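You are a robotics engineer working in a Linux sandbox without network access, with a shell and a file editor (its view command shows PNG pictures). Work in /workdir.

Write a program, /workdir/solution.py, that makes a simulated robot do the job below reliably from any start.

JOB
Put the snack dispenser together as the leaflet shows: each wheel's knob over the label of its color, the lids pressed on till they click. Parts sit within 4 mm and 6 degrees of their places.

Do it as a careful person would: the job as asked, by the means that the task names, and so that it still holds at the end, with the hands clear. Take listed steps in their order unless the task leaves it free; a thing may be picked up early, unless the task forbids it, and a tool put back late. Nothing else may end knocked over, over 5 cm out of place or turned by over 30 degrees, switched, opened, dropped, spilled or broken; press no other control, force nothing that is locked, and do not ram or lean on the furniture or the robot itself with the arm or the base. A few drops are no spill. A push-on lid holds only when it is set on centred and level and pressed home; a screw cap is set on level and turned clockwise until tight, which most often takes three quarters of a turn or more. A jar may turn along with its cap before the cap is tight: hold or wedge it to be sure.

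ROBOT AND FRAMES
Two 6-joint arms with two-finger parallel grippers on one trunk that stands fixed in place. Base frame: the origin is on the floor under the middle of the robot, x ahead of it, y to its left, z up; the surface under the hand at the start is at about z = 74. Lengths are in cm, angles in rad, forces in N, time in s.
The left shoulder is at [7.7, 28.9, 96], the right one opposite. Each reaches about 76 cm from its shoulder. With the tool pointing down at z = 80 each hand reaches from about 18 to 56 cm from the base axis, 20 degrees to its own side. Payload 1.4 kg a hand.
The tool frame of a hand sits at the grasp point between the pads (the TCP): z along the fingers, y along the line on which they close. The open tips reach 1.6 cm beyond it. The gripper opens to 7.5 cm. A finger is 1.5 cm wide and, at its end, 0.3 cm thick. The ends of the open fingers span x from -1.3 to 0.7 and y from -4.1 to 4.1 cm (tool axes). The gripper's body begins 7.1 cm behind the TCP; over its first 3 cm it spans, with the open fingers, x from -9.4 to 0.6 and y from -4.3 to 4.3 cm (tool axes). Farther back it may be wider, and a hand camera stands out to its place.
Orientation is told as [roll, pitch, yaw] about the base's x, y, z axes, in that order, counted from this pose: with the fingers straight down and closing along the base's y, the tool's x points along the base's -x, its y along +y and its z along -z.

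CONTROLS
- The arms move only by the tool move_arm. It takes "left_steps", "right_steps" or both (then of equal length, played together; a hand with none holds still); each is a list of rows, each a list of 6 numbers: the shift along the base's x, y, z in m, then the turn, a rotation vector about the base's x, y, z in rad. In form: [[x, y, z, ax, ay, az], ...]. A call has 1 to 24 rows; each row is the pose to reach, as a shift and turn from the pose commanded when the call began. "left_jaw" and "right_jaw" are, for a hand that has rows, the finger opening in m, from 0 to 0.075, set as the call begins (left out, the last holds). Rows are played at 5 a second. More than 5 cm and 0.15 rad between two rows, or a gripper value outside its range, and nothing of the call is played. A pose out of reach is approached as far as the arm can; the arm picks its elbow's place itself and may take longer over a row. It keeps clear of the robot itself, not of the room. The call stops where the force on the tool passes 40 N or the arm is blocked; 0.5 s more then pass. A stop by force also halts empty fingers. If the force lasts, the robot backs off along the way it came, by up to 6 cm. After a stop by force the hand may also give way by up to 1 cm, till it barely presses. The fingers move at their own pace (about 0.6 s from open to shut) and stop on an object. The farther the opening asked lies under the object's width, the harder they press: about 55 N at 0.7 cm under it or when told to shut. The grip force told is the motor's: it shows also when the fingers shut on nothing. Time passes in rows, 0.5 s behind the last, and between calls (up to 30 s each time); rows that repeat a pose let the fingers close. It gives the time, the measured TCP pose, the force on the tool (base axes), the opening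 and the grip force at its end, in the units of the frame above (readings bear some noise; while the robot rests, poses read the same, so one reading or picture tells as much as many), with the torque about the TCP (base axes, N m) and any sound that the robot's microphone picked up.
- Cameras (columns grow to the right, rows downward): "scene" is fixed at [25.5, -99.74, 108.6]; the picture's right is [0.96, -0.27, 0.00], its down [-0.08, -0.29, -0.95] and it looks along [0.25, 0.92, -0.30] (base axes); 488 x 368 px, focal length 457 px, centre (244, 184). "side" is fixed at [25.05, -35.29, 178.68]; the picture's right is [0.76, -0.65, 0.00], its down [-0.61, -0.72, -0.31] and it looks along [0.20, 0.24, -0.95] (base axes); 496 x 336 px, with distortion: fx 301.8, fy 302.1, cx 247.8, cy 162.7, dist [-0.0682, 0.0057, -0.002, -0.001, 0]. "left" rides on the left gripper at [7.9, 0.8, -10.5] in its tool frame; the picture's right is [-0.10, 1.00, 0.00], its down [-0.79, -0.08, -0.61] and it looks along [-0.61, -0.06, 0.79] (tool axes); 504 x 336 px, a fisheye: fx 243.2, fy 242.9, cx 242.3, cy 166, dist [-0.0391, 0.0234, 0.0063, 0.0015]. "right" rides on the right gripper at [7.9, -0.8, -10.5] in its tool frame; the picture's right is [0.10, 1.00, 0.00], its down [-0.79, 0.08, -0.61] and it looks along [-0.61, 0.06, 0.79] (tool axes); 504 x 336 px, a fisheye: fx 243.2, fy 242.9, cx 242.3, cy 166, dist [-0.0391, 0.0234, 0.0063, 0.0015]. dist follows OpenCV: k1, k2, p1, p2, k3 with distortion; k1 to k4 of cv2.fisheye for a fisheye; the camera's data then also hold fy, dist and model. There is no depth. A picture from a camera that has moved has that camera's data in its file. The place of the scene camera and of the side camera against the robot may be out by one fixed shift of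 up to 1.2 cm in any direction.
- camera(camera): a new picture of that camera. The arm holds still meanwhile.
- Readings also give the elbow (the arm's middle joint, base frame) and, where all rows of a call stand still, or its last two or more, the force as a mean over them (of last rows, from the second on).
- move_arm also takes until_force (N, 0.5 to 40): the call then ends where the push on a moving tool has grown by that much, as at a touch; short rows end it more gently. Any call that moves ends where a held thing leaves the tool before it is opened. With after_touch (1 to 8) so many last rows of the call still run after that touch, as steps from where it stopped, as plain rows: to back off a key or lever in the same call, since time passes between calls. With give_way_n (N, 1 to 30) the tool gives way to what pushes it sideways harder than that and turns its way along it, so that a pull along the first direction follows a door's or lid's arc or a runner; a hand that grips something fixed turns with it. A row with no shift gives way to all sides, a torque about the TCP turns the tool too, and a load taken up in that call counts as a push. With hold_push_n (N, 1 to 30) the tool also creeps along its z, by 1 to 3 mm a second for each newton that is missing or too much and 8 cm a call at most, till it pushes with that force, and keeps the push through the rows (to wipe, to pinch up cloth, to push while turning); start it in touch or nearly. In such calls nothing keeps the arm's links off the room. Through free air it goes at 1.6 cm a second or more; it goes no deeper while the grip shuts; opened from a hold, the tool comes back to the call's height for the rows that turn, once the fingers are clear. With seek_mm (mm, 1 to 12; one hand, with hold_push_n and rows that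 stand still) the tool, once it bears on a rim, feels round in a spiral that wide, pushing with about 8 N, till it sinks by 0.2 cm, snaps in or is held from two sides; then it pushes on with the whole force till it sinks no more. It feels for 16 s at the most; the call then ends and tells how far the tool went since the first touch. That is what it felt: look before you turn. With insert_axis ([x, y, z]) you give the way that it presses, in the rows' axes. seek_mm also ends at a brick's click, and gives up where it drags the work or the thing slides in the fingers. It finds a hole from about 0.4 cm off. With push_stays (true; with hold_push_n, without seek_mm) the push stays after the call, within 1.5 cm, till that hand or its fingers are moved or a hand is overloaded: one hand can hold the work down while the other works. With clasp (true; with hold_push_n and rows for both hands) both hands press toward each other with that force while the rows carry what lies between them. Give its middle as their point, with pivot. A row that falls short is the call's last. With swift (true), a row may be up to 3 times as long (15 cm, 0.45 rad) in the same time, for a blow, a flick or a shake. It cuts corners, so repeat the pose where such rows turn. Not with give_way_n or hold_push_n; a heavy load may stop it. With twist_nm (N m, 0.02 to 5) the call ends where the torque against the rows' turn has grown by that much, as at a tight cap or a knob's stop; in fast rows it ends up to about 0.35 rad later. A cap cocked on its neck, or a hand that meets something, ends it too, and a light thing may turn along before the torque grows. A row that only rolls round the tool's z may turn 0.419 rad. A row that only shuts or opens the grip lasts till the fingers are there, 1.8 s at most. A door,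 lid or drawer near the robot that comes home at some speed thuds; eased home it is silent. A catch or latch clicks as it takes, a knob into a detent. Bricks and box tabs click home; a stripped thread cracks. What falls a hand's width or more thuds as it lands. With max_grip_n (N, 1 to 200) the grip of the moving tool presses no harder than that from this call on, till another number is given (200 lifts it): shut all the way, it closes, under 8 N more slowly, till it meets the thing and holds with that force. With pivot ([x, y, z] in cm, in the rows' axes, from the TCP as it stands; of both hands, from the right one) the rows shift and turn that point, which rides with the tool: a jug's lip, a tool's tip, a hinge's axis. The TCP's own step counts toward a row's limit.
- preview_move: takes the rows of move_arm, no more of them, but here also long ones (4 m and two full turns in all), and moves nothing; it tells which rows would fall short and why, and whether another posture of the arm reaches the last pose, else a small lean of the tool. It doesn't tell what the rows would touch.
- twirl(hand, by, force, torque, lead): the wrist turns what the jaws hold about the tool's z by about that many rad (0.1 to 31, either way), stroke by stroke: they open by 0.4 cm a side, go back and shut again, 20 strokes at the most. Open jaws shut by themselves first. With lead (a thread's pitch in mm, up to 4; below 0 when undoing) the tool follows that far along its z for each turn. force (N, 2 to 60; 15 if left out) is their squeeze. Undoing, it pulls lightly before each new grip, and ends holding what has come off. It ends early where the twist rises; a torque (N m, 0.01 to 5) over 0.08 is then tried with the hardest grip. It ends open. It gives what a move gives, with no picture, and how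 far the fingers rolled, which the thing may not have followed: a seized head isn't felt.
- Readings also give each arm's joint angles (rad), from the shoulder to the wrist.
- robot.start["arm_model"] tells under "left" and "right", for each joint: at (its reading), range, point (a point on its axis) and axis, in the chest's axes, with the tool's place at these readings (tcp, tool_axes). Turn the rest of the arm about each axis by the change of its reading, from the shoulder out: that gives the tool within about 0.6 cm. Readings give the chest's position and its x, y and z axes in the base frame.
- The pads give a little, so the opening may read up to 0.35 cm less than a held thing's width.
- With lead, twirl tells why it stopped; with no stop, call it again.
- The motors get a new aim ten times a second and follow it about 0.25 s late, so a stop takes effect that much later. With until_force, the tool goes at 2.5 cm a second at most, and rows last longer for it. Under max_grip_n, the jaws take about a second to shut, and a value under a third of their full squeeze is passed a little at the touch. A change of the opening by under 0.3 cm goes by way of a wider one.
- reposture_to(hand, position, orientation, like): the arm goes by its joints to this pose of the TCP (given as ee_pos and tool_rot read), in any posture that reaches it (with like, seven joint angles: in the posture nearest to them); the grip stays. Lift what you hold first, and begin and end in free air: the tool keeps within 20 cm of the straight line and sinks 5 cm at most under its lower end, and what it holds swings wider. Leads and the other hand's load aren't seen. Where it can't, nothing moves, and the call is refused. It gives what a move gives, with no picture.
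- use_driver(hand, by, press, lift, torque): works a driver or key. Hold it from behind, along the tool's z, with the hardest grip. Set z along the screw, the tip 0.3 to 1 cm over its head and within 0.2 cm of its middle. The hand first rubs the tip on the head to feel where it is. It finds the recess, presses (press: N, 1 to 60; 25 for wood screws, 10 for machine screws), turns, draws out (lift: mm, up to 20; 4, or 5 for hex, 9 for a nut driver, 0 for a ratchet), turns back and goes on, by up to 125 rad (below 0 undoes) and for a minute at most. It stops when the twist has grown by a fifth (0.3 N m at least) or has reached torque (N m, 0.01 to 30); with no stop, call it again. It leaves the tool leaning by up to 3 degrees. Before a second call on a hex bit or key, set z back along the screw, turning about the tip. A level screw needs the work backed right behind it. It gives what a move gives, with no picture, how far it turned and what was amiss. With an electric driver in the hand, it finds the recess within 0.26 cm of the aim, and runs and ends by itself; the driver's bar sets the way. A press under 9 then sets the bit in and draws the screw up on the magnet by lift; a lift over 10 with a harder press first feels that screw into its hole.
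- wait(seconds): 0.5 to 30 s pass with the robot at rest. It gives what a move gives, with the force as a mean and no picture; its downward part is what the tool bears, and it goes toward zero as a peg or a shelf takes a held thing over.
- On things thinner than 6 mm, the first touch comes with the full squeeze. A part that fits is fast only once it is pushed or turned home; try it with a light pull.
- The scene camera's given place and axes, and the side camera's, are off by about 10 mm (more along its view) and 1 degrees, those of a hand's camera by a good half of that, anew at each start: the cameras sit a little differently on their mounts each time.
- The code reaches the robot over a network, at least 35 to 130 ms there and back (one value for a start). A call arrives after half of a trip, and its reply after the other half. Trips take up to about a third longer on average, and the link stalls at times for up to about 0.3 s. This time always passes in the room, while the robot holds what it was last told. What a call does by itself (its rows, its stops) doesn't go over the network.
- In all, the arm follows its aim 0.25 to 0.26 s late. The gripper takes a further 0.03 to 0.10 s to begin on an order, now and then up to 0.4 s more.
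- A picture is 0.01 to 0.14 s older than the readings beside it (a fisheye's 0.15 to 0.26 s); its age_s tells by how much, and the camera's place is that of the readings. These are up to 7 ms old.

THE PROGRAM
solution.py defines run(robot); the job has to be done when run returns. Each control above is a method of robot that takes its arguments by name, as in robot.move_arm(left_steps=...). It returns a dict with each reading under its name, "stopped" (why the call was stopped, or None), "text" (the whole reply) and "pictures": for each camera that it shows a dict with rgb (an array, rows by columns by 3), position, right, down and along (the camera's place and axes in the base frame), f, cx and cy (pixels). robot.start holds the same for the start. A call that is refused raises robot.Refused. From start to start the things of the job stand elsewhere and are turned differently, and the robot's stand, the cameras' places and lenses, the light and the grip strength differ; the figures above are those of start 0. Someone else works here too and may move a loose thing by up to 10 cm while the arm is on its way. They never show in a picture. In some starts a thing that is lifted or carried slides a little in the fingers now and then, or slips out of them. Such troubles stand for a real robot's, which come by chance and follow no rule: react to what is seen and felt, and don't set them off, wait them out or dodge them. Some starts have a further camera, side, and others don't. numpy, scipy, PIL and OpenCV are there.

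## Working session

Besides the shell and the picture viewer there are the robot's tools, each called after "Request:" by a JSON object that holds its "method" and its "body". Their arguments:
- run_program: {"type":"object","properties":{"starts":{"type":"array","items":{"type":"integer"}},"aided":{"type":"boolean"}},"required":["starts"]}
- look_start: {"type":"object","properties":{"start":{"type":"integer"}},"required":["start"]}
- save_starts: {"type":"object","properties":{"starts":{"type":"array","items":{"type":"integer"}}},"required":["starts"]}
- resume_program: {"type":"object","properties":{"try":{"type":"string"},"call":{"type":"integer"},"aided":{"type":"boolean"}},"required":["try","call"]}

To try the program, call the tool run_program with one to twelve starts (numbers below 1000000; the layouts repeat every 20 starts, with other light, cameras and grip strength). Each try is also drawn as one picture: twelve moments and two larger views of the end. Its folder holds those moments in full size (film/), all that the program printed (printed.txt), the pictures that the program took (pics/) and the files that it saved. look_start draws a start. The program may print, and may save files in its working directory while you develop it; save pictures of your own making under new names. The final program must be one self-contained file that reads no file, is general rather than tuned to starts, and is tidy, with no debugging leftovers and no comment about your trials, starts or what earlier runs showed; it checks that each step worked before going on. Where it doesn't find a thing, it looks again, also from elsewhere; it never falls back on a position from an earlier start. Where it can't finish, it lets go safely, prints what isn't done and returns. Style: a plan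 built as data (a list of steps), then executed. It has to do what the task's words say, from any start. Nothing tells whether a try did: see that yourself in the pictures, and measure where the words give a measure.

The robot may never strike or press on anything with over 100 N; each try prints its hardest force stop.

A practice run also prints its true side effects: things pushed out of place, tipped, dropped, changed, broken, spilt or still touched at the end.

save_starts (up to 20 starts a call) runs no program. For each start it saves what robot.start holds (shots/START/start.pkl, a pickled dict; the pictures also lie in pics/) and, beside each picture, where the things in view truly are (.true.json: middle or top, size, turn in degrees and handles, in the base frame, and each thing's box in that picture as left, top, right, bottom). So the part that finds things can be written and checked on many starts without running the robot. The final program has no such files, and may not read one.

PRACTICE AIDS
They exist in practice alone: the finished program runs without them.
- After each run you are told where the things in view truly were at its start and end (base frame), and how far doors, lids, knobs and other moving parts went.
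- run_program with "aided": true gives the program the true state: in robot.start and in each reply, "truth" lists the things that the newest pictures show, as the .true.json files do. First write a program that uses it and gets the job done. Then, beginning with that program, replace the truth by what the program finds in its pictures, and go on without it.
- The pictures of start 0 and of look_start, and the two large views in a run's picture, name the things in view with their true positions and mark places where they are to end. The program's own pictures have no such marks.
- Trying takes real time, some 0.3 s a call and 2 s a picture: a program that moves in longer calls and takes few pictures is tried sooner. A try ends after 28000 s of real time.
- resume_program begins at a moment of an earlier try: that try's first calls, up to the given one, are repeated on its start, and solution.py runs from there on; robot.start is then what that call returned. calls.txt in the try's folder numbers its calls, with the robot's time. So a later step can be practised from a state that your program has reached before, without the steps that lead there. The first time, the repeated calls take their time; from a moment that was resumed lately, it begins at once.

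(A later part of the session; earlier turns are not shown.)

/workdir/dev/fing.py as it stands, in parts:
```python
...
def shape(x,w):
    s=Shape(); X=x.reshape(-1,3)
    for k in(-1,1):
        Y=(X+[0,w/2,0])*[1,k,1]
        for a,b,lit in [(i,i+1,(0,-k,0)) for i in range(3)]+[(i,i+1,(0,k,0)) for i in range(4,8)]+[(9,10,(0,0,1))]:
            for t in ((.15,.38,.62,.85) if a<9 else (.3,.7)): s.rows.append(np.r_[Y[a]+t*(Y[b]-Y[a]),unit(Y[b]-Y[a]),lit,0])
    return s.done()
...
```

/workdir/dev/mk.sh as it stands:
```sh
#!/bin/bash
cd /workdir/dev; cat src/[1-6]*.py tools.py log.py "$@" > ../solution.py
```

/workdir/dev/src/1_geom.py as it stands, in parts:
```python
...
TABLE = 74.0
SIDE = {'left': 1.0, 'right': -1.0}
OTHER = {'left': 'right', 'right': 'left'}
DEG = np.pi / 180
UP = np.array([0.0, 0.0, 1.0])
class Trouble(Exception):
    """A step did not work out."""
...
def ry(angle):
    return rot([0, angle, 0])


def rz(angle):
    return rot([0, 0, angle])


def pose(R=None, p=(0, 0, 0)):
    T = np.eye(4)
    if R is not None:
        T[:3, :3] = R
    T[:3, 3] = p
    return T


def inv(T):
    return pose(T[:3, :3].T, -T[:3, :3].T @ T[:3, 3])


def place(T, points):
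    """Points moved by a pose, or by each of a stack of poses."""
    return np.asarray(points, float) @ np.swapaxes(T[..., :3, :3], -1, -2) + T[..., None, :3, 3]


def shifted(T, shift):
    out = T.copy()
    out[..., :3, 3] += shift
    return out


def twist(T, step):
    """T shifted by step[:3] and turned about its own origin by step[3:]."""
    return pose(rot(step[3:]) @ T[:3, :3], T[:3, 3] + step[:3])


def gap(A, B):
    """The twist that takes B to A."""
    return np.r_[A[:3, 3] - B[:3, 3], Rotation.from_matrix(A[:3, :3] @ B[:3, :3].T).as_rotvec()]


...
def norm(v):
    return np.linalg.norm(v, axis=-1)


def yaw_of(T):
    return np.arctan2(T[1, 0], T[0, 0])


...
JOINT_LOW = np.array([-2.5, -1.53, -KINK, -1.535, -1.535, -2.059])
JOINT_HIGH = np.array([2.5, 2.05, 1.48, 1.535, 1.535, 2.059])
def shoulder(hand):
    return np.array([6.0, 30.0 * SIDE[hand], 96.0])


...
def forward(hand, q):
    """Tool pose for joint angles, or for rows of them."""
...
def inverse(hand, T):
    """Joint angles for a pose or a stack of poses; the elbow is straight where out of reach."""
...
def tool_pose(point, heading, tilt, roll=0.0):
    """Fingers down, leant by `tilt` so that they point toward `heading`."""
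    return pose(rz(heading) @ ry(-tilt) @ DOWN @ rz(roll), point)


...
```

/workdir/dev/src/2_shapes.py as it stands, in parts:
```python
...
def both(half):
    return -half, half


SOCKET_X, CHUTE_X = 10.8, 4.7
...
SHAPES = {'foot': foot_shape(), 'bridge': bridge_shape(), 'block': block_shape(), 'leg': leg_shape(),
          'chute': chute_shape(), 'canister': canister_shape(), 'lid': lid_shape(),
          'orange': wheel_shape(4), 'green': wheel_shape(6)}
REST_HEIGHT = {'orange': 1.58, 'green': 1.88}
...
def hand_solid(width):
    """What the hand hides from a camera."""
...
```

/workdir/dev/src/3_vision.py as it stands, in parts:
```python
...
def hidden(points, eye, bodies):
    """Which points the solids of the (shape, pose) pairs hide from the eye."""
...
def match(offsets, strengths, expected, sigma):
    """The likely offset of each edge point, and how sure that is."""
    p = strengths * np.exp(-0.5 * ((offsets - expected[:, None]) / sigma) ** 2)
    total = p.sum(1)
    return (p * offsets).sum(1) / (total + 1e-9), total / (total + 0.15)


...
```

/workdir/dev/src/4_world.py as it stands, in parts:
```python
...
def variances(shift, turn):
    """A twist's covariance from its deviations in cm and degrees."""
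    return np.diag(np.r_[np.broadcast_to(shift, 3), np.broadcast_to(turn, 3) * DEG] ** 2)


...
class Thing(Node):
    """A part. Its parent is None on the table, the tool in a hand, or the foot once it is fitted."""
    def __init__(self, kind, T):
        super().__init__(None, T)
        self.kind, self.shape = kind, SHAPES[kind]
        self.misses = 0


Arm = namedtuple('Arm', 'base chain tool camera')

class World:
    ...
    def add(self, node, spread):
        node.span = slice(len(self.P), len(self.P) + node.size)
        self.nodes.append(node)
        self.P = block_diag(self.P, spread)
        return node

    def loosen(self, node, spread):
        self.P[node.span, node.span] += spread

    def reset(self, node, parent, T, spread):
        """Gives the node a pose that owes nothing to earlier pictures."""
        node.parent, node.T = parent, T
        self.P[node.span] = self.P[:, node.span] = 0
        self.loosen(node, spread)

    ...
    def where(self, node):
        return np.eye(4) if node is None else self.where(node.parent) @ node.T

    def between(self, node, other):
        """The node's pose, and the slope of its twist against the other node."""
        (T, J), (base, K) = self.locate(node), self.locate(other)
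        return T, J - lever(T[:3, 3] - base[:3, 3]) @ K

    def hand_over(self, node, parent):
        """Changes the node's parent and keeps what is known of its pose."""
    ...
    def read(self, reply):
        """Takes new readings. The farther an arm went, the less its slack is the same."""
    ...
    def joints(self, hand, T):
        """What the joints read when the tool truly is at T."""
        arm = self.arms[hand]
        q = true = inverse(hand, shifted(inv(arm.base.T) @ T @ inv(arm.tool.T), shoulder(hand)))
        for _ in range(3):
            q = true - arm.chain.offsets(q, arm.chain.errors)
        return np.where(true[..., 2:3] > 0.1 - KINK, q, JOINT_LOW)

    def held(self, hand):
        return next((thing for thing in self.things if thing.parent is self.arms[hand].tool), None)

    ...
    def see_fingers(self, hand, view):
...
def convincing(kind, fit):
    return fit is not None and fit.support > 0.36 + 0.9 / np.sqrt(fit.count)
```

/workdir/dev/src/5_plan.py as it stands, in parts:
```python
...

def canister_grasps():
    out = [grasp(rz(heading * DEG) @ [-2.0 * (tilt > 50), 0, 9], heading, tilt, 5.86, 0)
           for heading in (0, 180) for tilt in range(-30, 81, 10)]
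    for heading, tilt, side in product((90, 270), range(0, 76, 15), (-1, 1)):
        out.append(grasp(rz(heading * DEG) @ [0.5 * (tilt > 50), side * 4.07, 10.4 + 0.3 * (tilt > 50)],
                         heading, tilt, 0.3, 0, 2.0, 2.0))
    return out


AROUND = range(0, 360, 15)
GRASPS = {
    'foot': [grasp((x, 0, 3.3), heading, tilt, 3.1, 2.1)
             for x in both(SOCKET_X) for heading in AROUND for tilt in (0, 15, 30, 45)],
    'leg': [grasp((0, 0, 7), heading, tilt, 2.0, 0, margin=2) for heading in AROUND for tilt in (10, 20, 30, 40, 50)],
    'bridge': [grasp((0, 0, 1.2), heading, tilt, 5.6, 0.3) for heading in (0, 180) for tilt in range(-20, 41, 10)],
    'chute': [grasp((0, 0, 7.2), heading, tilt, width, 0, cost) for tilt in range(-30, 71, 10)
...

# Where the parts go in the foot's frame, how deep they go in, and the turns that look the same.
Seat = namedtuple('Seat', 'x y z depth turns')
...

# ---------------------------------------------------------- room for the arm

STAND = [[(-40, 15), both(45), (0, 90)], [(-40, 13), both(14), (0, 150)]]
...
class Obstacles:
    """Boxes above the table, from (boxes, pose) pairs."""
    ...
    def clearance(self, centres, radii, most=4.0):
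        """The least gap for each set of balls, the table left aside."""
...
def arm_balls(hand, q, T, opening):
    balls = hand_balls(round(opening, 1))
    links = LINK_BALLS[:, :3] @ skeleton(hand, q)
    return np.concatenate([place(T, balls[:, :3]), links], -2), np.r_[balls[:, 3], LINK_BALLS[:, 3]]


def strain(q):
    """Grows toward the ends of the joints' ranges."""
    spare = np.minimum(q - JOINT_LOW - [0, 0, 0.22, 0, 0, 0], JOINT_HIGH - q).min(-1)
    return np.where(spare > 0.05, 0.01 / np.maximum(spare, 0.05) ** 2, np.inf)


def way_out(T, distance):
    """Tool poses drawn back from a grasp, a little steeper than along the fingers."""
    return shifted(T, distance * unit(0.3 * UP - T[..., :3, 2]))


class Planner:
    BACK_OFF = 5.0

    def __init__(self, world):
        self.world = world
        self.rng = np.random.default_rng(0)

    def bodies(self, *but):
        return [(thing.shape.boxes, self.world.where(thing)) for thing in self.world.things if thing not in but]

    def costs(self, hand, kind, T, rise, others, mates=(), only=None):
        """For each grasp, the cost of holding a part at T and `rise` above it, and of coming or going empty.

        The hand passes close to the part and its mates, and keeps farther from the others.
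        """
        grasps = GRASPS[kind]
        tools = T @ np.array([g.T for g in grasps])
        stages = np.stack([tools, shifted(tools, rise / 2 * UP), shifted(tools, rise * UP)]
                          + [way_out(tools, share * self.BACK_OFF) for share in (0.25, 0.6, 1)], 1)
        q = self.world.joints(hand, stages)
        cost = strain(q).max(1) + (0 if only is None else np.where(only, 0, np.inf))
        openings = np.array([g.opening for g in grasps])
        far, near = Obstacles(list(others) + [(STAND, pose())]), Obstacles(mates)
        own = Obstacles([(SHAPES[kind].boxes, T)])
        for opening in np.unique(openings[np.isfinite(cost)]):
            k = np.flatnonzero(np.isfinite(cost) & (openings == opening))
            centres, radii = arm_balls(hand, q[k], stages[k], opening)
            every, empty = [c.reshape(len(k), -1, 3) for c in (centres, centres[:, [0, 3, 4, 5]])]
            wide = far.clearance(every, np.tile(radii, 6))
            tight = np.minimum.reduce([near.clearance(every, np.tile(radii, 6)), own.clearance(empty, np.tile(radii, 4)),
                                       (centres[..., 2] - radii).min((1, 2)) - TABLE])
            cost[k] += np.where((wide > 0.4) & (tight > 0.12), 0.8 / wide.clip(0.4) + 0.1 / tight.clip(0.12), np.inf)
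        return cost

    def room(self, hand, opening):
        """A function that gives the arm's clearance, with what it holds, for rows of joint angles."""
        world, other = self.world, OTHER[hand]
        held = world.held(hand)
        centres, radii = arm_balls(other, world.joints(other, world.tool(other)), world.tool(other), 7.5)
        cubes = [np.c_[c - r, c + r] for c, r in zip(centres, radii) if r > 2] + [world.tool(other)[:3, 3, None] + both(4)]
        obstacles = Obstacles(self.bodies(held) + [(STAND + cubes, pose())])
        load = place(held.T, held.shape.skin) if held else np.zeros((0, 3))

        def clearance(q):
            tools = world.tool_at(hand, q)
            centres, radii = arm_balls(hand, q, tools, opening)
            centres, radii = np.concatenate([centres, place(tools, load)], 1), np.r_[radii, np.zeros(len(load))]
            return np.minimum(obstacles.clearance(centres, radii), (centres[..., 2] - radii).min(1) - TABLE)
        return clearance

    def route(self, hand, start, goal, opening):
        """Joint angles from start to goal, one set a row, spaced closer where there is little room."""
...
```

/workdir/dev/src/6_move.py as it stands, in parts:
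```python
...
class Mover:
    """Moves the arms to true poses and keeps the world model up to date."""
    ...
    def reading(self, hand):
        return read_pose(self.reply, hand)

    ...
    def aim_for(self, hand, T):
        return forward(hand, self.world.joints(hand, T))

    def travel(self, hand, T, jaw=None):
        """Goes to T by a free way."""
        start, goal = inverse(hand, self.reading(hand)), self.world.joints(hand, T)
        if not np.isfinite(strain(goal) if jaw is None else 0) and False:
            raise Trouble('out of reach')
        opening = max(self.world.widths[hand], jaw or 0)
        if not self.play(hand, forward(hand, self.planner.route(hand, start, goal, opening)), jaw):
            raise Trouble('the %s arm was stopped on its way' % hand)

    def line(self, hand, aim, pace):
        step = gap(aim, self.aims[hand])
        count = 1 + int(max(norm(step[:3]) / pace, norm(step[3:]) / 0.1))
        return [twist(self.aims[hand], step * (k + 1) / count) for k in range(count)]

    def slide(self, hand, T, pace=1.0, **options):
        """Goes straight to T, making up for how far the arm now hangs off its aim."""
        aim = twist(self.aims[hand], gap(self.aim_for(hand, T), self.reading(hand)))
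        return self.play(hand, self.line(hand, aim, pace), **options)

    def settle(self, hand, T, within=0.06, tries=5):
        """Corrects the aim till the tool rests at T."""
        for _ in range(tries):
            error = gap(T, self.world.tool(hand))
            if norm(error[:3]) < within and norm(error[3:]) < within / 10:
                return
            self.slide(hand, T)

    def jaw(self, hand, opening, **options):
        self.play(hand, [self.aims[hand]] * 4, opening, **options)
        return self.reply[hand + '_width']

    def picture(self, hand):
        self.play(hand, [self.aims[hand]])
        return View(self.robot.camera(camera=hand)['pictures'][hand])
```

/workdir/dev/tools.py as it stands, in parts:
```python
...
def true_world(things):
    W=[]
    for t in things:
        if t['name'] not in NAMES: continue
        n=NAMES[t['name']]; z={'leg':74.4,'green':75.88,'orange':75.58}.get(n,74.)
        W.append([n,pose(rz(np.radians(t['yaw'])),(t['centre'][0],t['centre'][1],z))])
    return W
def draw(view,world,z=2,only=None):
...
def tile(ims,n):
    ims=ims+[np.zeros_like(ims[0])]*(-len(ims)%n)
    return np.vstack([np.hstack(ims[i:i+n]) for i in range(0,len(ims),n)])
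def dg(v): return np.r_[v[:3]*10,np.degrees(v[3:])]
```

View /workdir/v/a.png

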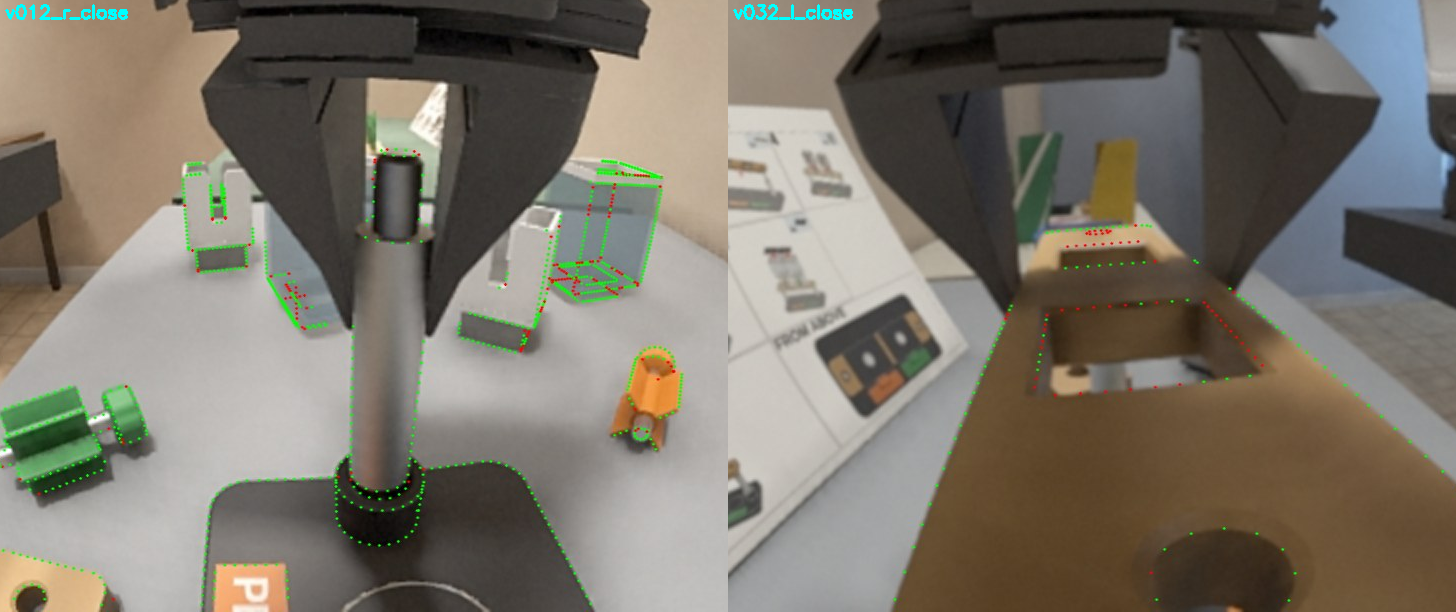

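```bash
cd /workdir/dev; python3 - <<'EOF'
s=open('src/5_plan.py').read()
a=s.index('# Where the parts go'); b=s.index('# ---------------------------------------------------------- room')
s=s[:a]+'''# Where the parts go in the foot's frame, how deep they go into what, and the turns that look the same.
Seat = namedtuple('Seat', 'x y z depth into turns')
HALF_TURN = [pose(), pose(rz(np.pi))]
WHEEL_SEAT = Seat(CHUTE_X, -0.87, 14.3, 4.3, 'chute', [pose(ry(a * DEG)) for a in range(-60, 61, 20)])
SEATS = {'leg': Seat(SOCKET_X, 0, 1.6, 2.2, 'foot', [pose(rz(a * DEG)) for a in AROUND]),
         'bridge': Seat(0, 0, 10.1, 2.0, 'leg', HALF_TURN),
         'chute': Seat(CHUTE_X, 0, 9.3, 2.4, 'bridge', HALF_TURN),
         'orange': WHEEL_SEAT, 'green': WHEEL_SEAT,
         'canister': Seat(CHUTE_X, 0, 16.85, 1.25, 'chute', HALF_TURN),
         'lid': Seat(CHUTE_X, 0, 27.45, 0.65, 'canister', HALF_TURN)}
HOVER = 1.8


def seat_pose(kind, side):
    seat = SEATS[kind]
    return pose(p=(side * seat.x, seat.y, seat.z))


def on_table(kind, x, y, yaw):
    return pose(rz(yaw), (x, y, TABLE + REST_HEIGHT.get(kind, 0)))


'''+s[b:]
a=s.index('    def costs(self'); b=s.index('    def room(self')
s=s[:a]+'''    def costs(self, hand, kind, grasps, T, rise, others, mates=(), only=True):
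        """For each grasp, the cost of holding a part at T and `rise` above it, and of coming or going empty.

        The hand passes close to the part and its mates, and keeps farther from the others.
        """
        cost = np.full(len(grasps), np.inf)
        index = np.flatnonzero(np.broadcast_to(only, len(grasps)))
        if not len(index):
            return cost
        tools = T @ np.array([grasps[k].T for k in index])
        stages = np.stack([tools, shifted(tools, rise / 2 * UP), shifted(tools, rise * UP)]
                          + [way_out(tools, share * BACK_OFF) for share in (0.25, 0.6, 1)], 1)
        q = self.world.joints(hand, stages)
        effort = strain(q).max(1)
        openings = np.where(np.isfinite(effort), [grasps[k].opening for k in index], 0)
        for opening in np.unique(openings[openings > 0]):
            k = openings == opening
            centres, radii = arm_balls(hand, q[k], stages[k], opening)
            every, empty = [c.reshape(k.sum(), -1, 3) for c in (centres, centres[:, [0, 3, 4, 5]])]
            wide = Obstacles(list(others) + [(STAND, pose())]).clearance(every, np.tile(radii, 6), 2.5)
            tight = np.minimum.reduce([Obstacles(mates).clearance(every, np.tile(radii, 6), 1.0),
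                                       Obstacles([(SHAPES[kind].boxes, T)]).clearance(empty, np.tile(radii, 4), 1.0),
                                       (centres[..., 2] - radii).min((1, 2)) - TABLE])
            cost[index[k]] = np.where((wide > 0.4) & (tight > 0.12),
                                      effort[k] + 0.8 / wide.clip(0.4) + 0.1 / tight.clip(0.12), np.inf)
        return cost

    def pick_costs(self, hand, thing, T=None, only=True, without=()):
        """The cost of each grasp for lifting a thing, where it is or at T."""
        grasps = GRASPS[thing.kind]
        T = self.world.where(thing) if T is None else T
        return (self.costs(hand, thing.kind, grasps, T, LIFT, self.bodies(thing, *without), only=only)
                + [g.cost / 2 for g in grasps])

    def seat_costs(self, hand, kind, grasps, T, others, mates, only=True):
        """For each grasp, the least cost of seating a part at T, and the turn that gives it."""
        seat = SEATS[kind]
        table = np.array([self.costs(hand, kind, grasps, T @ turn, seat.depth + HOVER, others, mates, only)
                          for turn in seat.turns])
        return table.min(0) + [g.cost / 2 for g in grasps], table.argmin(0)

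    def spots(self, thing, avoid, count):
        """Free places on the table for a thing."""
        draws = self.rng.uniform([24, -50, -np.pi], [54, 50, np.pi], (8 * count, 3))
        poses = np.array([on_table(thing.kind, *draw) for draw in draws])
        skins = place(poses, thing.shape.skin)
        free = Obstacles(self.bodies(thing) + list(avoid)).clearance(skins, 0) > 2.2
        return poses[free & (skins[..., 0] > 22).all(1) & (skins[..., 0] < 60).all(1)][:count]

    def vantage(self, hand, point, distances):
        """A tool pose, with room round it, from which the hand's camera sees the point."""
        world = self.world
        mount = world.arms[hand].camera.T[:3, 3]
        toward = np.arctan2(*(point - shoulder(hand))[1::-1])
        tools, costs = [], []
        for distance, slope, swing, aside in product(distances, (15, 30, 45, 60), range(-60, 61, 15), (-20, 0, 20)):
            heading = toward + swing * DEG
            T = tool_pose((0, 0, 0), heading + aside * DEG, (72 - slope) * DEG)
            tools.append(shifted(T, point - distance * rz(heading) @ ry(slope * DEG)[:, 0] - T[:3, :3] @ mount))
            costs.append(distance / 8 + abs(slope - 35) / 30 + abs(aside) / 60 + self.rng.uniform(0, 0.5))
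        tools = np.array(tools)
        q = world.joints(hand, tools)
        costs = np.where(np.isfinite(strain(q)), costs + strain(q), np.inf)
        usable = np.flatnonzero(np.isfinite(costs))
        usable = usable[self.room(hand, 3.0, 7.0)(q[usable]) > 6] if len(usable) else usable
        if not len(usable):
            return None
        ring = point + np.array(list(product(both(3.5), both(3.5), both(2))))
        other = [(hand_solid(7.5), world.tool(OTHER[hand]))]
        hiding = [hidden(ring, place(T, [mount])[0], other).mean() for T in tools[usable]]
        return tools[usable[np.argmin(costs[usable] + 4 * np.array(hiding))]]

'''+s[b:]
s=s.replace("class Planner:\n    BACK_OFF = 5.0\n\n","class Planner:\n")
s=s.replace("HOVER = 1.8\n","HOVER, LIFT, BACK_OFF = 1.8, 3.5, 5.0\n")
s=s.replace("def room(self, hand, opening):","def room(self, hand, opening, most=4.0):")
s=s.replace("obstacles.clearance(centres, radii), (centres","obstacles.clearance(centres, radii, most), (centres")
open('src/5_plan.py','w').write(s)

s=open('src/6_move.py').read()
a=s.index('    def travel(self'); b=s.index('    def jaw(self')
s=s[:a]+'''    def travel(self, hand, T, jaw=None):
        """Goes to T by a free way."""
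        start, goal = inverse(hand, self.reading(hand)), self.world.joints(hand, T)
        if (goal <= JOINT_LOW).any() or (goal >= JOINT_HIGH).any():
            raise Trouble('a place is out of the %s arm\\'s reach' % hand)
        opening = max(self.world.widths[hand], jaw or 0)
        self.aims[hand] = self.reading(hand) if self.hang(hand) > 0.4 else self.aims[hand]
        if not self.play(hand, forward(hand, self.planner.route(hand, start, goal, opening)), jaw):
            raise Trouble('the %s arm was stopped on its way' % hand)

    def hang(self, hand):
        return norm(gap(self.aims[hand], self.reading(hand))[:3])

    def shift(self, hand, step, pace=1.0, **options):
        """Moves the aim by a twist, in a straight line."""
        count = 1 + int(max(norm(step[:3]) / pace, norm(step[3:]) / 0.08))
        return self.play(hand, [twist(self.aims[hand], step * (k + 1) / count) for k in range(count)], **options)

    def slide(self, hand, T, pace=1.0, **options):
        """Goes straight to T, making up for how far the arm now hangs off its aim."""
        return self.shift(hand, gap(self.aim_for(hand, T), self.reading(hand)), pace, **options)

    def settle(self, hand, T, point=(0, 0, 0), upright=1.0):
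        """Corrects the aim till the tool rests at T; `point` is where, in the tool's frame, that matters most."""
        for gain in (0.7, 0.6, 0.5, 0.5, 0.4):
            tool = self.world.tool(hand)
            error = (place(T, [point]) - place(tool, [point]))[0] * [1, 1, upright]
            if norm(error) < 0.09 and norm(gap(T, tool)[3:]) < 0.7 * DEG:
                return
            self.shift(hand, gain * gap(self.aim_for(hand, T), self.reading(hand)) * [1, 1, upright, 1, 1, 1])

'''+s[b:]
open('src/6_move.py','w').write(s)

s=open('src/4_world.py').read()
s=s.replace("        self.misses = 0\n\n\nArm","        self.misses, self.side, self.home, self.grasp = 0, None, None, None\n\n\nArm")
open('src/4_world.py','w').write(s)
EOF
cat > src/8_job.py <<'EOF'


# -------------------------------------------------------------------- skills

PARTS = {'foot': 1, 'bridge': 1, 'block': 1, 'lid': 2, 'canister': 2, 'chute': 2, 'green': 1, 'orange': 1, 'leg': 2}


class Handler(Mover):
    """Looks at, picks up and lets go of things."""

    def things(self, kind):
        return [thing for thing in self.world.things if thing.kind == kind]

    @property
    def foot(self):
        return self.things('foot')[0]

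    def look(self, hand, *doubted):
        """Takes a picture and gives the things that it confirms. Doubted things are sought farther round."""
        world, view, seen = self.world, self.picture(hand), []
        world.see_fingers(hand, view)
        for thing in sorted(world.things, key=lambda t: (t.grasp is not None, list(PARTS).index(t.kind))):
            slip = world.IN_HAND if thing.grasp else world.SEATED if thing.parent else world.NUDGED
            fit = world.see(hand, view, thing, [0.3 * slip] + [10 * slip] * (thing in doubted or bool(thing.grasp)))
            if convincing(thing.kind, fit):
                seen.append(thing)
            elif fit:
                thing.misses += 1
        self.view = view
        return seen

    def park(self, hand):
        T = tool_pose((27, 48 * SIDE[hand], 100), 0.6 * SIDE[hand], 10 * DEG)
        if norm(gap(T, self.world.tool(hand))[:3]) > 4:
            self.travel(hand, T, None if self.world.held(hand) else 3.0)

    def watch(self, hand, point, distances=(26, 32, 38, 45)):
        """Brings a free hand's camera to bear on a point, if it can."""
        T = self.planner.vantage(hand, point, distances)
        if T is not None:
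            self.travel(hand, T, 3.0)
        return T is not None

    def grip(self, hand, thing, grasp):
        world, planned = self.world, self.world.where(thing)
        self.park(OTHER[hand])
        self.travel(hand, way_out(planned @ grasp.T, BACK_OFF), grasp.opening)
        for distance in (2.2, 0, None):
            if thing not in self.look(hand, thing) and distance is not None:
                thing.misses += 2
                raise Trouble('the %s is not where it was' % thing.kind)
            if norm(gap(world.where(thing), planned) * [1, 1, 1, 6, 6, 6]) > 1.5:
                raise Trouble('the %s has moved' % thing.kind)
            if distance is None:
                self.settle(hand, world.where(thing) @ grasp.T)
            elif not self.slide(hand, way_out(world.where(thing) @ grasp.T, distance), 0.6, until_force=20):
                raise Trouble('the hand met something at the %s' % thing.kind)
        if abs(self.jaw(hand, 0) - grasp.width) > 0.6:
            self.jaw(hand, grasp.opening)
            thing.misses += 2
            raise Trouble('the hand missed the %s' % thing.kind)
        world.hand_over(thing, world.arms[hand].tool)
        world.loosen(thing, variances((0.12, 0.2, 0.12), 2.5))
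        thing.grasp = grasp

    def lift(self, hand, thing, grasp):
        self.grip(hand, thing, grasp)
        self.slide(hand, shifted(self.world.tool(hand), LIFT * UP), 0.6)
        self.check_hold(hand, thing, self.look(hand))

    def check_hold(self, hand, thing, seen):
        if thing not in seen or self.world.widths[hand] < thing.grasp.width - 0.6:
            raise Trouble('the %s is not in the hand as it should be' % thing.kind)

    def let_go(self, hand, thing, parent, T, spread):
        """Opens the hand and draws it back; the thing is then expected at T in its new parent."""
        world = self.world
        self.jaw(hand, thing.grasp.opening)
        world.reset(thing, parent, T, spread)
        thing.grasp = None
        self.slide(hand, way_out(world.tool(hand), BACK_OFF), 0.7)

    def set_down(self, hand, thing, T):
        world = self.world
        self.travel(hand, shifted(T, LIFT * UP) @ inv(thing.T))
        self.check_hold(hand, thing, self.look(hand))
        self.slide(hand, shifted(T, 0.8 * UP) @ inv(thing.T), 0.7)
        self.slide(hand, shifted(T, -0.25 * UP) @ inv(thing.T), 0.25, until_force=15)
        self.rest(hand, thing)

    def rest(self, hand, thing):
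        """Lets go of a thing that stands on the table."""
        T = self.world.where(thing)
        self.let_go(hand, thing, None, on_table(thing.kind, *T[:2, 3], yaw_of(T)), 4 * self.world.NUDGED)
        self.look(hand, thing)


class Builder(Handler):
    """Chooses how to carry out each step, and does it."""

    def fitted(self, kind=None):
        return [thing for thing in self.world.things if thing.side is not None and kind in (None, thing.kind)]

    def loose(self, *kinds):
        return [thing for thing in self.world.things if thing.side is None and thing.kind in kinds]

    def supports(self, kind, side):
        into = SEATS[kind].into
        return [self.foot] if into == 'foot' else [part for part in self.fitted(into) if part.side * side >= 0]

    def seat(self, kind, side):
        """A part's place in the foot's frame, following how the parts under it sit."""
        T = seat_pose(kind, side)
        below = [part for part in self.supports(kind, side) if part.parent]
        if not below:
            return T
        mouths = np.array([[part.home[0, 3] or T[0, 3], 0, T[2, 3] + SEATS[kind].depth] for part in below])
        moves = [part.T @ inv(part.home) for part in below]
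        shifts = np.array([place(move, [mouth])[0] - mouth for move, mouth in zip(moves, mouths)])
        yaw = yaw_of(moves[0]) if len(below) == 1 else np.diff(shifts[:, 1])[0] / np.diff(mouths[:, 0])[0]
        return twist(T, np.r_[np.clip(shifts.mean(0)[:2], -0.3, 0.3), 0, 0, 0, np.clip(yaw, -0.04, 0.04)])

    def seat_costs(self, hand, thing, side, grasps, only=True, without=()):
        built = [self.foot] + self.fitted()
        others = self.planner.bodies(thing, *built, *without)
        mates = [(part.shape.boxes, self.world.where(part)) for part in built]
        T = self.world.where(self.foot) @ seat_pose(thing.kind, side)
        return self.planner.seat_costs(hand, thing.kind, grasps, T, others, mates, only)

    def move_over(self, thing, onward=None, avoid=()):
        """The best way (cost, hand, grasp, place) to set a thing down elsewhere.

        `onward` holds each hand's grasp costs for where the thing is to go from there.
        """
        planner, best = self.planner, (np.inf, None, None, None)
        picks = {hand: planner.pick_costs(hand, thing) for hand in SIDE}
        if not np.isfinite(np.r_[picks['left'], picks['right']]).any():
            return best
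        here = self.world.where(thing)
        for T in planner.spots(thing, avoid, 150):
            puts = {hand: picks[hand] + planner.pick_costs(hand, thing, T, picks[hand] < best[0]) for hand in SIDE}
            hand = min(SIDE, key=lambda h: puts[h].min())
            cost = puts[hand].min() + norm(gap(T, here)[:3]) / 40
            if cost < best[0]:
                later = onward or {h: np.array([g.cost / 2 for g in GRASPS[thing.kind]]) for h in SIDE}
                cost += min(20, *[(later[h] + planner.pick_costs(h, thing, T, np.isfinite(later[h]))).min()
                                  for h in SIDE])
            if cost < best[0]:
                best = cost, hand, GRASPS[thing.kind][puts[hand].argmin()], T
        return best

    def carry_out(self, thing, move):
        cost, hand, grasp, T = move
        if not np.isfinite(cost):
            raise Trouble('no way to move the %s' % thing.kind)
        self.lift(hand, thing, grasp)
        self.set_down(hand, thing, T)

    def fit(self, kind, side):
        """Puts a loose part of this kind into its seat, by way of the table if one grasp will not do."""
        for _ in range(3):
            direct, indirect = [], []
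            for thing in self.loose(kind):
                onward = {hand: self.seat_costs(hand, thing, side, GRASPS[kind])[0] for hand in SIDE}
                for hand in SIDE:
                    cost = onward[hand] + self.planner.pick_costs(hand, thing, only=np.isfinite(onward[hand]))
                    direct.append((cost.min(), thing, hand, GRASPS[kind][cost.argmin()]))
                indirect.append((thing, onward))
            cost, thing, hand, grasp = min(direct, key=lambda option: option[0])
            if cost > 5:
                other, move = min([(t, self.move_over(t, onward)) for t, onward in indirect], key=lambda o: o[1][0])
                if move[0] + 1.5 < cost:
                    self.carry_out(other, move)
                    continue
            if not np.isfinite(cost):
                break
            self.lift(hand, thing, grasp)
            return self.insert(hand, thing, side)
        raise Trouble('no way to bring a %s to its place' % kind)

    def insert(self, hand, thing, side):
        world, seat = self.world, SEATS[thing.kind]
        cost, turn = self.seat_costs(hand, thing, side, [thing.grasp._replace(T=inv(thing.T))])
        turn = seat.turns[turn[0]]
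        if not np.isfinite(cost[0]):
            turn = min(seat.turns, key=lambda R: strain(world.joints(
                hand, world.where(self.foot) @ seat_pose(thing.kind, side) @ R @ inv(thing.T))))

        def tool_for(height):
            return shifted(world.where(self.foot) @ self.seat(thing.kind, side) @ turn, height * UP) @ inv(thing.T)

        def offset():
            return gap(inv(world.where(self.foot)) @ world.where(thing), self.seat(thing.kind, side) @ turn)

        self.travel(hand, tool_for(seat.depth + HOVER))
        mouth = place(world.where(self.foot) @ seat_pose(thing.kind, side), [seat.depth * UP])[0]
        eyes = [hand] + [OTHER[hand]] * self.watch(OTHER[hand], mouth)

        def observe():
            seen = sum([self.look(eye, self.foot) for eye in eyes], [])
            self.check_hold(hand, thing, seen)
            if not any(part in seen for part in [self.foot] + self.fitted()):
                self.foot.misses += 2
                raise Trouble('the foot is not where it was')

        observe()
        for attempt in range(4):
            self.slide(hand, tool_for(seat.depth + 0.5), 0.5)
            observe()
            self.settle(hand, tool_for(seat.depth + 0.5), thing.T[:3, 3], 0.3)
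            self.slide(hand, tool_for(-0.5), 0.25, until_force=14)
            world.loosen(self.foot, 0.2 * world.NUDGED)
            world.loosen(thing, 0.3 * world.IN_HAND)
            observe()
            if offset()[2] < (0.25 if thing.kind != 'lid' else 0.5):
                break
        else:
            raise Trouble('the %s does not go in' % thing.kind)
        if thing.kind == 'lid':
            self.press(hand, thing)
        thing.side, thing.home = side, seat_pose(thing.kind, side) @ turn
        self.let_go(hand, thing, self.foot, self.seat(thing.kind, side) @ turn, world.SEATED)
        for eye in eyes:
            self.look(eye, thing)

    def press(self, hand, thing):
        self.shift(hand, np.array([0, 0, -4.0, 0, 0, 0]), 0.25, until_force=30)
        self.look(OTHER[hand])
EOF
cat > log.py <<'EOF'
import re
LOG=open('log.txt','w'); NPIC=[0]
def say(*a): print(*a,file=LOG,flush=True)
_play=Mover.play
def play(self,hand,aims,jaw=None,**o):
    a0=self.reading(hand); ok=_play(self,hand,aims,jaw,**dict(o)); r=self.reply
    extra=[l[:230] for l in r['text'].split('\n') if not re.match(r'(left|right|chest|time)[ _]',l) and l.strip()]
    extra=[re.sub(r': the force on the tool changed.*',' FORCE',l) for l in extra]
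    if len(aims)>1 or o or not ok or extra or norm(gap(a0,self.reading(hand))[:3])>.03:
        say(f"   t{r['time_s']:.0f} {hand[0]} n{len(aims)} {'' if jaw is None else 'jaw%.1f'%jaw} {list(o.values()) or ''} at{self.world.tool(hand)[:3,3]} off{dg(gap(self.reading(hand),aims[-1]))[:3].round(1)} F{np.array(r[hand+'_contact_force']).round(0)} w{r[hand+'_width']}", extra or '')
    return ok
Mover.play=play
_see=World.see; SEEN=[]
def see(self,hand,view,t,slips):
    T0=t.T.copy(); f=_see(self,hand,view,t,slips); d=dg(gap(t.T,T0))
    if f: SEEN.append(f'{t.kind[:3]}{f.support:.2f}/{f.count:.0f}'[:3]+f'{f.support*100:.0f}/{f.count:.0f}'+('' if convincing(t.kind,f) else '!')+(str(d.round(1)) if norm(d)>1.2 else ''))
    return f
World.see=see
_look=Handler.look
def look(self,hand,*a,**k):
    SEEN.clear(); out=_look(self,hand,*a,**k); W=self.world; v=self.view; v.T=W.where(W.arms[hand].camera); NPIC[0]+=1
    import inspect; tag=inspect.stack()[1].function.strip('<>')
    cv2.imwrite(f'v{NPIC[0]:03d}_{hand[0]}_{tag}.jpg',draw(v,W,2),[1,85]); say(f'  LOOK {NPIC[0]} {hand[0]} {tag}',' '.join(SEEN))
    for h in SIDE:
        t=W.held(h)
        if t and CUR and t.kind in SEATS:
            R=inv(W.where(self.foot))@W.where(t); S=self.seat(t.kind,CUR[0]); e=min([gap(R,S@u) for u in SEATS[t.kind].turns],key=lambda e:norm(e[3:])); T,A=W.between(t,self.foot)
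            if norm(e[:3])<9: say('    REL',dg(e).round(1),'sd',dg(np.sqrt(np.diag(A@W.P@A.T))).round(1))
    return out
Handler.look=look; CUR=[]
def wrapm(cls,name,fmt):
    f=getattr(cls,name)
    def g(self,*a,**k):
        say(name.upper(),fmt(self,*a,**k),f'[{time.time()-T00:.0f}s]'); return f(self,*a,**k)
    setattr(cls,name,g)
T00=time.time()
def gd(g): return f'z{g.T[:3,2]} p{g.T[:3,3]} w{g.width}'
wrapm(Handler,'grip',lambda s,h,t,g:f'{t.kind} {h} at{s.world.where(t)[:2,3]} {gd(g)}')
wrapm(Handler,'set_down',lambda s,h,t,T:f'{t.kind} {h} {T[:2,3]} {yaw_of(T)/DEG:.0f}')
wrapm(Builder,'insert',lambda s,h,t,side:(CUR.clear(),CUR.append(side)) and f'{t.kind} {h} {side}')
EOF
cat > x2.py <<'EOF'
def setup(s):
    W=s.world
    for n,T in true_world(s.robot.start['truth']):
        W.things.append(W.add(Thing(n,T),variances((.1,.1,.01),(.1,.1,.7))))
    for h in SIDE: s.look(h)
    for h in SIDE:
        k=SIDE[h]
        for p,az,t,ro in (((37,15,102),-.5,17,0),((47,30,100),-.1,20,-.5)):
            s.travel(h,tool_pose((p[0],p[1]*k,p[2]),az*k,t*DEG,ro*k),3.); s.look(h)
        s.park(h)
def run(robot):
    s=Builder(robot); setup(s)
    try:
        for k,sd in (('leg',-1),('leg',1),('bridge',0),('chute',1),('chute',-1),('orange',-1),('green',1),('canister',1),('canister',-1),('lid',-1),('lid',1)):
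            s.fit(k,sd)
    except Trouble as e: say('TROUBLE',e); print(e)
    for h in SIDE: s.park(h)
EOF
sed -i 's/\[1-6\]/[1-9]/' mk.sh; ./mk.sh x2.py
```

```text
(no output)
```

Request:
{"method": "run_program", "body": {"starts": [5], "aided": true}}

```text
start 5: the program ran to its end; ended at 274 s after 222 calls; force stops 0; side effects: none; picture: runs/008_start5/film.png
truly, at the start (base frame, cm): dispenser foot middle [46.0, -1.0, 75.9], turned -87.0 degrees; bridge board middle [32.3, -5.9, 74.8], turned -93.0 degrees; steel leg middle [48.9, -20.6, 79.6], turned -61.0 degrees; chute middle [55.7, 25.6, 78.4], turned 147.0 degrees; orange paddle wheel middle [61.6, 15.1, 75.6], turned 139.0 degrees; clear canister middle [43.8, 29.7, 79.6], turned 112.0 degrees; steel leg middle [52.3, -26.7, 79.6], turned -61.0 degrees; chute middle [34.6, 38.8, 78.4], turned -166.0 degrees; green paddle wheel middle [31.5, 13.4, 75.9], turned 126.0 degrees; clear canister middle [66.9, 32.5, 79.6], turned 11.0 degrees; canister lid middle [35.6, -26.1, 75.3], turned 43.0 degrees; canister lid middle [38.6, -42.7, 75.3], turned 23.0 degrees; packing block middle [50.6, -23.7, 75.3], turned -61.0 degrees
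truly, at the end (base frame, cm): dispenser foot middle [46.0, -1.0, 75.9], turned -87.0 degrees; bridge board middle [46.0, -1.0, 84.9], turned -87.0 degrees; steel leg middle [45.5, 9.8, 80.8], turned 48.0 degrees; chute middle [45.8, 3.7, 87.7], turned 93.0 degrees; orange paddle wheel middle [61.6, 15.1, 75.6], turned 139.0 degrees; clear canister middle [43.8, 29.7, 79.6], turned 112.0 degrees; steel leg middle [46.6, -11.8, 80.8], turned -70.0 degrees; chute middle [46.2, -5.8, 87.7], turned -87.0 degrees; green paddle wheel middle [31.5, 13.4, 75.9], turned 126.0 degrees; clear canister middle [66.9, 32.5, 79.6], turned 11.0 degrees; canister lid middle [35.6, -26.1, 75.3], turned 43.0 degrees; canister lid middle [38.6, -42.7, 75.3], turned 23.0 degrees; packing block middle [50.6, -23.7, 75.3], turned -61.0 degrees
no way to bring a orange to its place
```

```bash
cd /workdir/runs/008_start5; grep -E "^[A-Z]|REL|FORCE|sound" log.txt | cut -c1-200
```

```text
GRIP leg right at[ 48.91 -20.62] z[ 0.5   0.   -0.87] p[0. 0. 7.] w2.0 [22s]
INSERT leg right -1 [37s]
    REL [ 1.8  0.5 40.8 -0.3 -0.3 -0.3] sd [0.3 0.4 0.4 0.4 0.4 2.5]
    REL [ 1.9  0.3 40.7 -0.3 -0.3 -0.3] sd [0.3 0.3 0.3 0.4 0.3 2.5]
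    REL [ 1.1  0.6 26.6 -0.2 -0.1 -0.3] sd [0.2 0.3 0.2 0.3 0.3 2.4]
    REL [ 1.1  0.6 26.5 -0.2 -0.1 -0.3] sd [0.2 0.3 0.2 0.3 0.2 2.4]
    REL [-1.   0.6  0.8  0.8  0.7  0.3] sd [0.7 0.8 0.3 0.6 0.5 2.5]
    REL [-1.5  1.1  0.7  0.7  0.5  0.3] sd [0.5 0.5 0.3 0.6 0.5 2.5]
GRIP leg right at[ 52.27 -26.72] z[ 0.    0.34 -0.94] p[0. 0. 7.] w2.0 [68s]
INSERT leg right 1 [87s]
    REL [-3.3 -0.2 39.8 -0.3 -0.2  0.4] sd [0.3 0.2 0.4 0.2 0.4 2.4]
    REL [-3.4  0.3 39.4 -0.6 -0.3  0.5] sd [0.3 0.2 0.3 0.2 0.3 2.4]
    REL [ 1.3 -2.5 25.2 -0.5 -0.2 -1. ] sd [0.2 0.2 0.3 0.2 0.3 2.1]
    REL [ 1.2 -2.4 25.2 -0.6 -0.3 -1. ] sd [0.2 0.2 0.3 0.1 0.3 2.1]
    REL [ 0.6  0.3  1.3 -0.3  0.1  0. ] sd [0.9 0.4 0.5 0.3 0.7 2.2]
    REL [ 0.4  0.9  1.1 -0.2  0.1  0. ] sd [0.6 0.3 0.5 0.3 0.7 2.2]
GRIP bridge right at[32.36 -5.91] z[-0.34  0.   -0.94] p[ 0.31 -0.    2.04] w5.6 [123s]
INSERT bridge right 0 [137s]
    REL [ 0.9  0.6 40.2  0.1 -0.3 -0.4] sd [0.5 0.5 0.5 0.1 0.4 0.1]
    REL [ 0.4  1.  40.7  0.5 -0.5 -0.4] sd [0.4 0.3 0.3 0.1 0.3 0.1]
    REL [ 1.8 -2.4 24.6 -1.6 -0.6  0.1] sd [0.3 0.4 0.4 0.1 0.5 0.1]
    REL [ 0.3 -2.6 23.6 -0.4 -0.3  0. ] sd [0.4 0.6 0.5 0.3 0.4 0.3]
    REL [ 1.2  5.3 -0.2  0.2  0.2  0.2] sd [0.4 1.8 0.4 0.2 0.5 0.3]
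    REL [ 1.1  0.5 -0.2  0.4  0.1 -0.2] sd [0.5 0.7 0.4 0.1 0.4 0.4]
GRIP chute left at[34.6  38.83] z[ 0.    0.5  -0.87] p[0.  0.  7.2] w5.6 [165s]
INSERT chute left 1 [180s]
    REL [-1.  -2.3 39.5 -0.6  0.1 -0.8] sd [0.3 0.3 0.3 0.2 0.2 0.2]
    REL [-1.  -2.4 39.6 -0.6  0.1 -0.8] sd [0.3 0.3 0.2 0.1 0.2 0.2]
    REL [-2.1  0.  26.3 -0.1  0.4  0.3] sd [0.3 0.3 0.2 0.1 0.2 0.1]
    REL [-2.   0.  26.3 -0.1  0.4  0.3] sd [0.2 0.3 0.2 0.1 0.2 0.1]
    REL [-0.1  0.8  0.4  0.7 -0.1  0.1] sd [0.4 0.3 0.2 0.2 0.3 0.2]
    REL [-0.1  0.7  0.3  0.6 -0.1  0.1] sd [0.3 0.3 0.2 0.2 0.2 0.2]
GRIP chute left at[55.69 25.63] z[-0.   -0.34 -0.94] p[0.  0.  7.2] w5.6 [213s]
INSERT chute left -1 [227s]
    REL [-0.1 -1.6 38.7 -0.5  0.2 -0.6] sd [0.3 0.3 0.2 0.2 0.2 0.1]
    REL [-0.  -1.6 38.7 -0.5  0.2 -0.6] sd [0.3 0.3 0.2 0.2 0.2 0.1]
    REL [ 0.8 -0.9 29.4 -0.4 -0.1  0.1] sd [0.2 0.2 0.2 0.1 0.1 0.1]
    REL [ 0.7 -0.9 29.4 -0.4 -0.1  0.1] sd [0.2 0.2 0.2 0.1 0.1 0.1]
    REL [-0.6  0.8  0.4  0.4 -0.2  0.1] sd [0.4 0.3 0.2 0.2 0.3 0.2]
    REL [-0.6  0.7  0.4  0.4 -0.2  0.1] sd [0.4 0.3 0.2 0.2 0.3 0.2]
TROUBLE no way to bring a orange to its place
```

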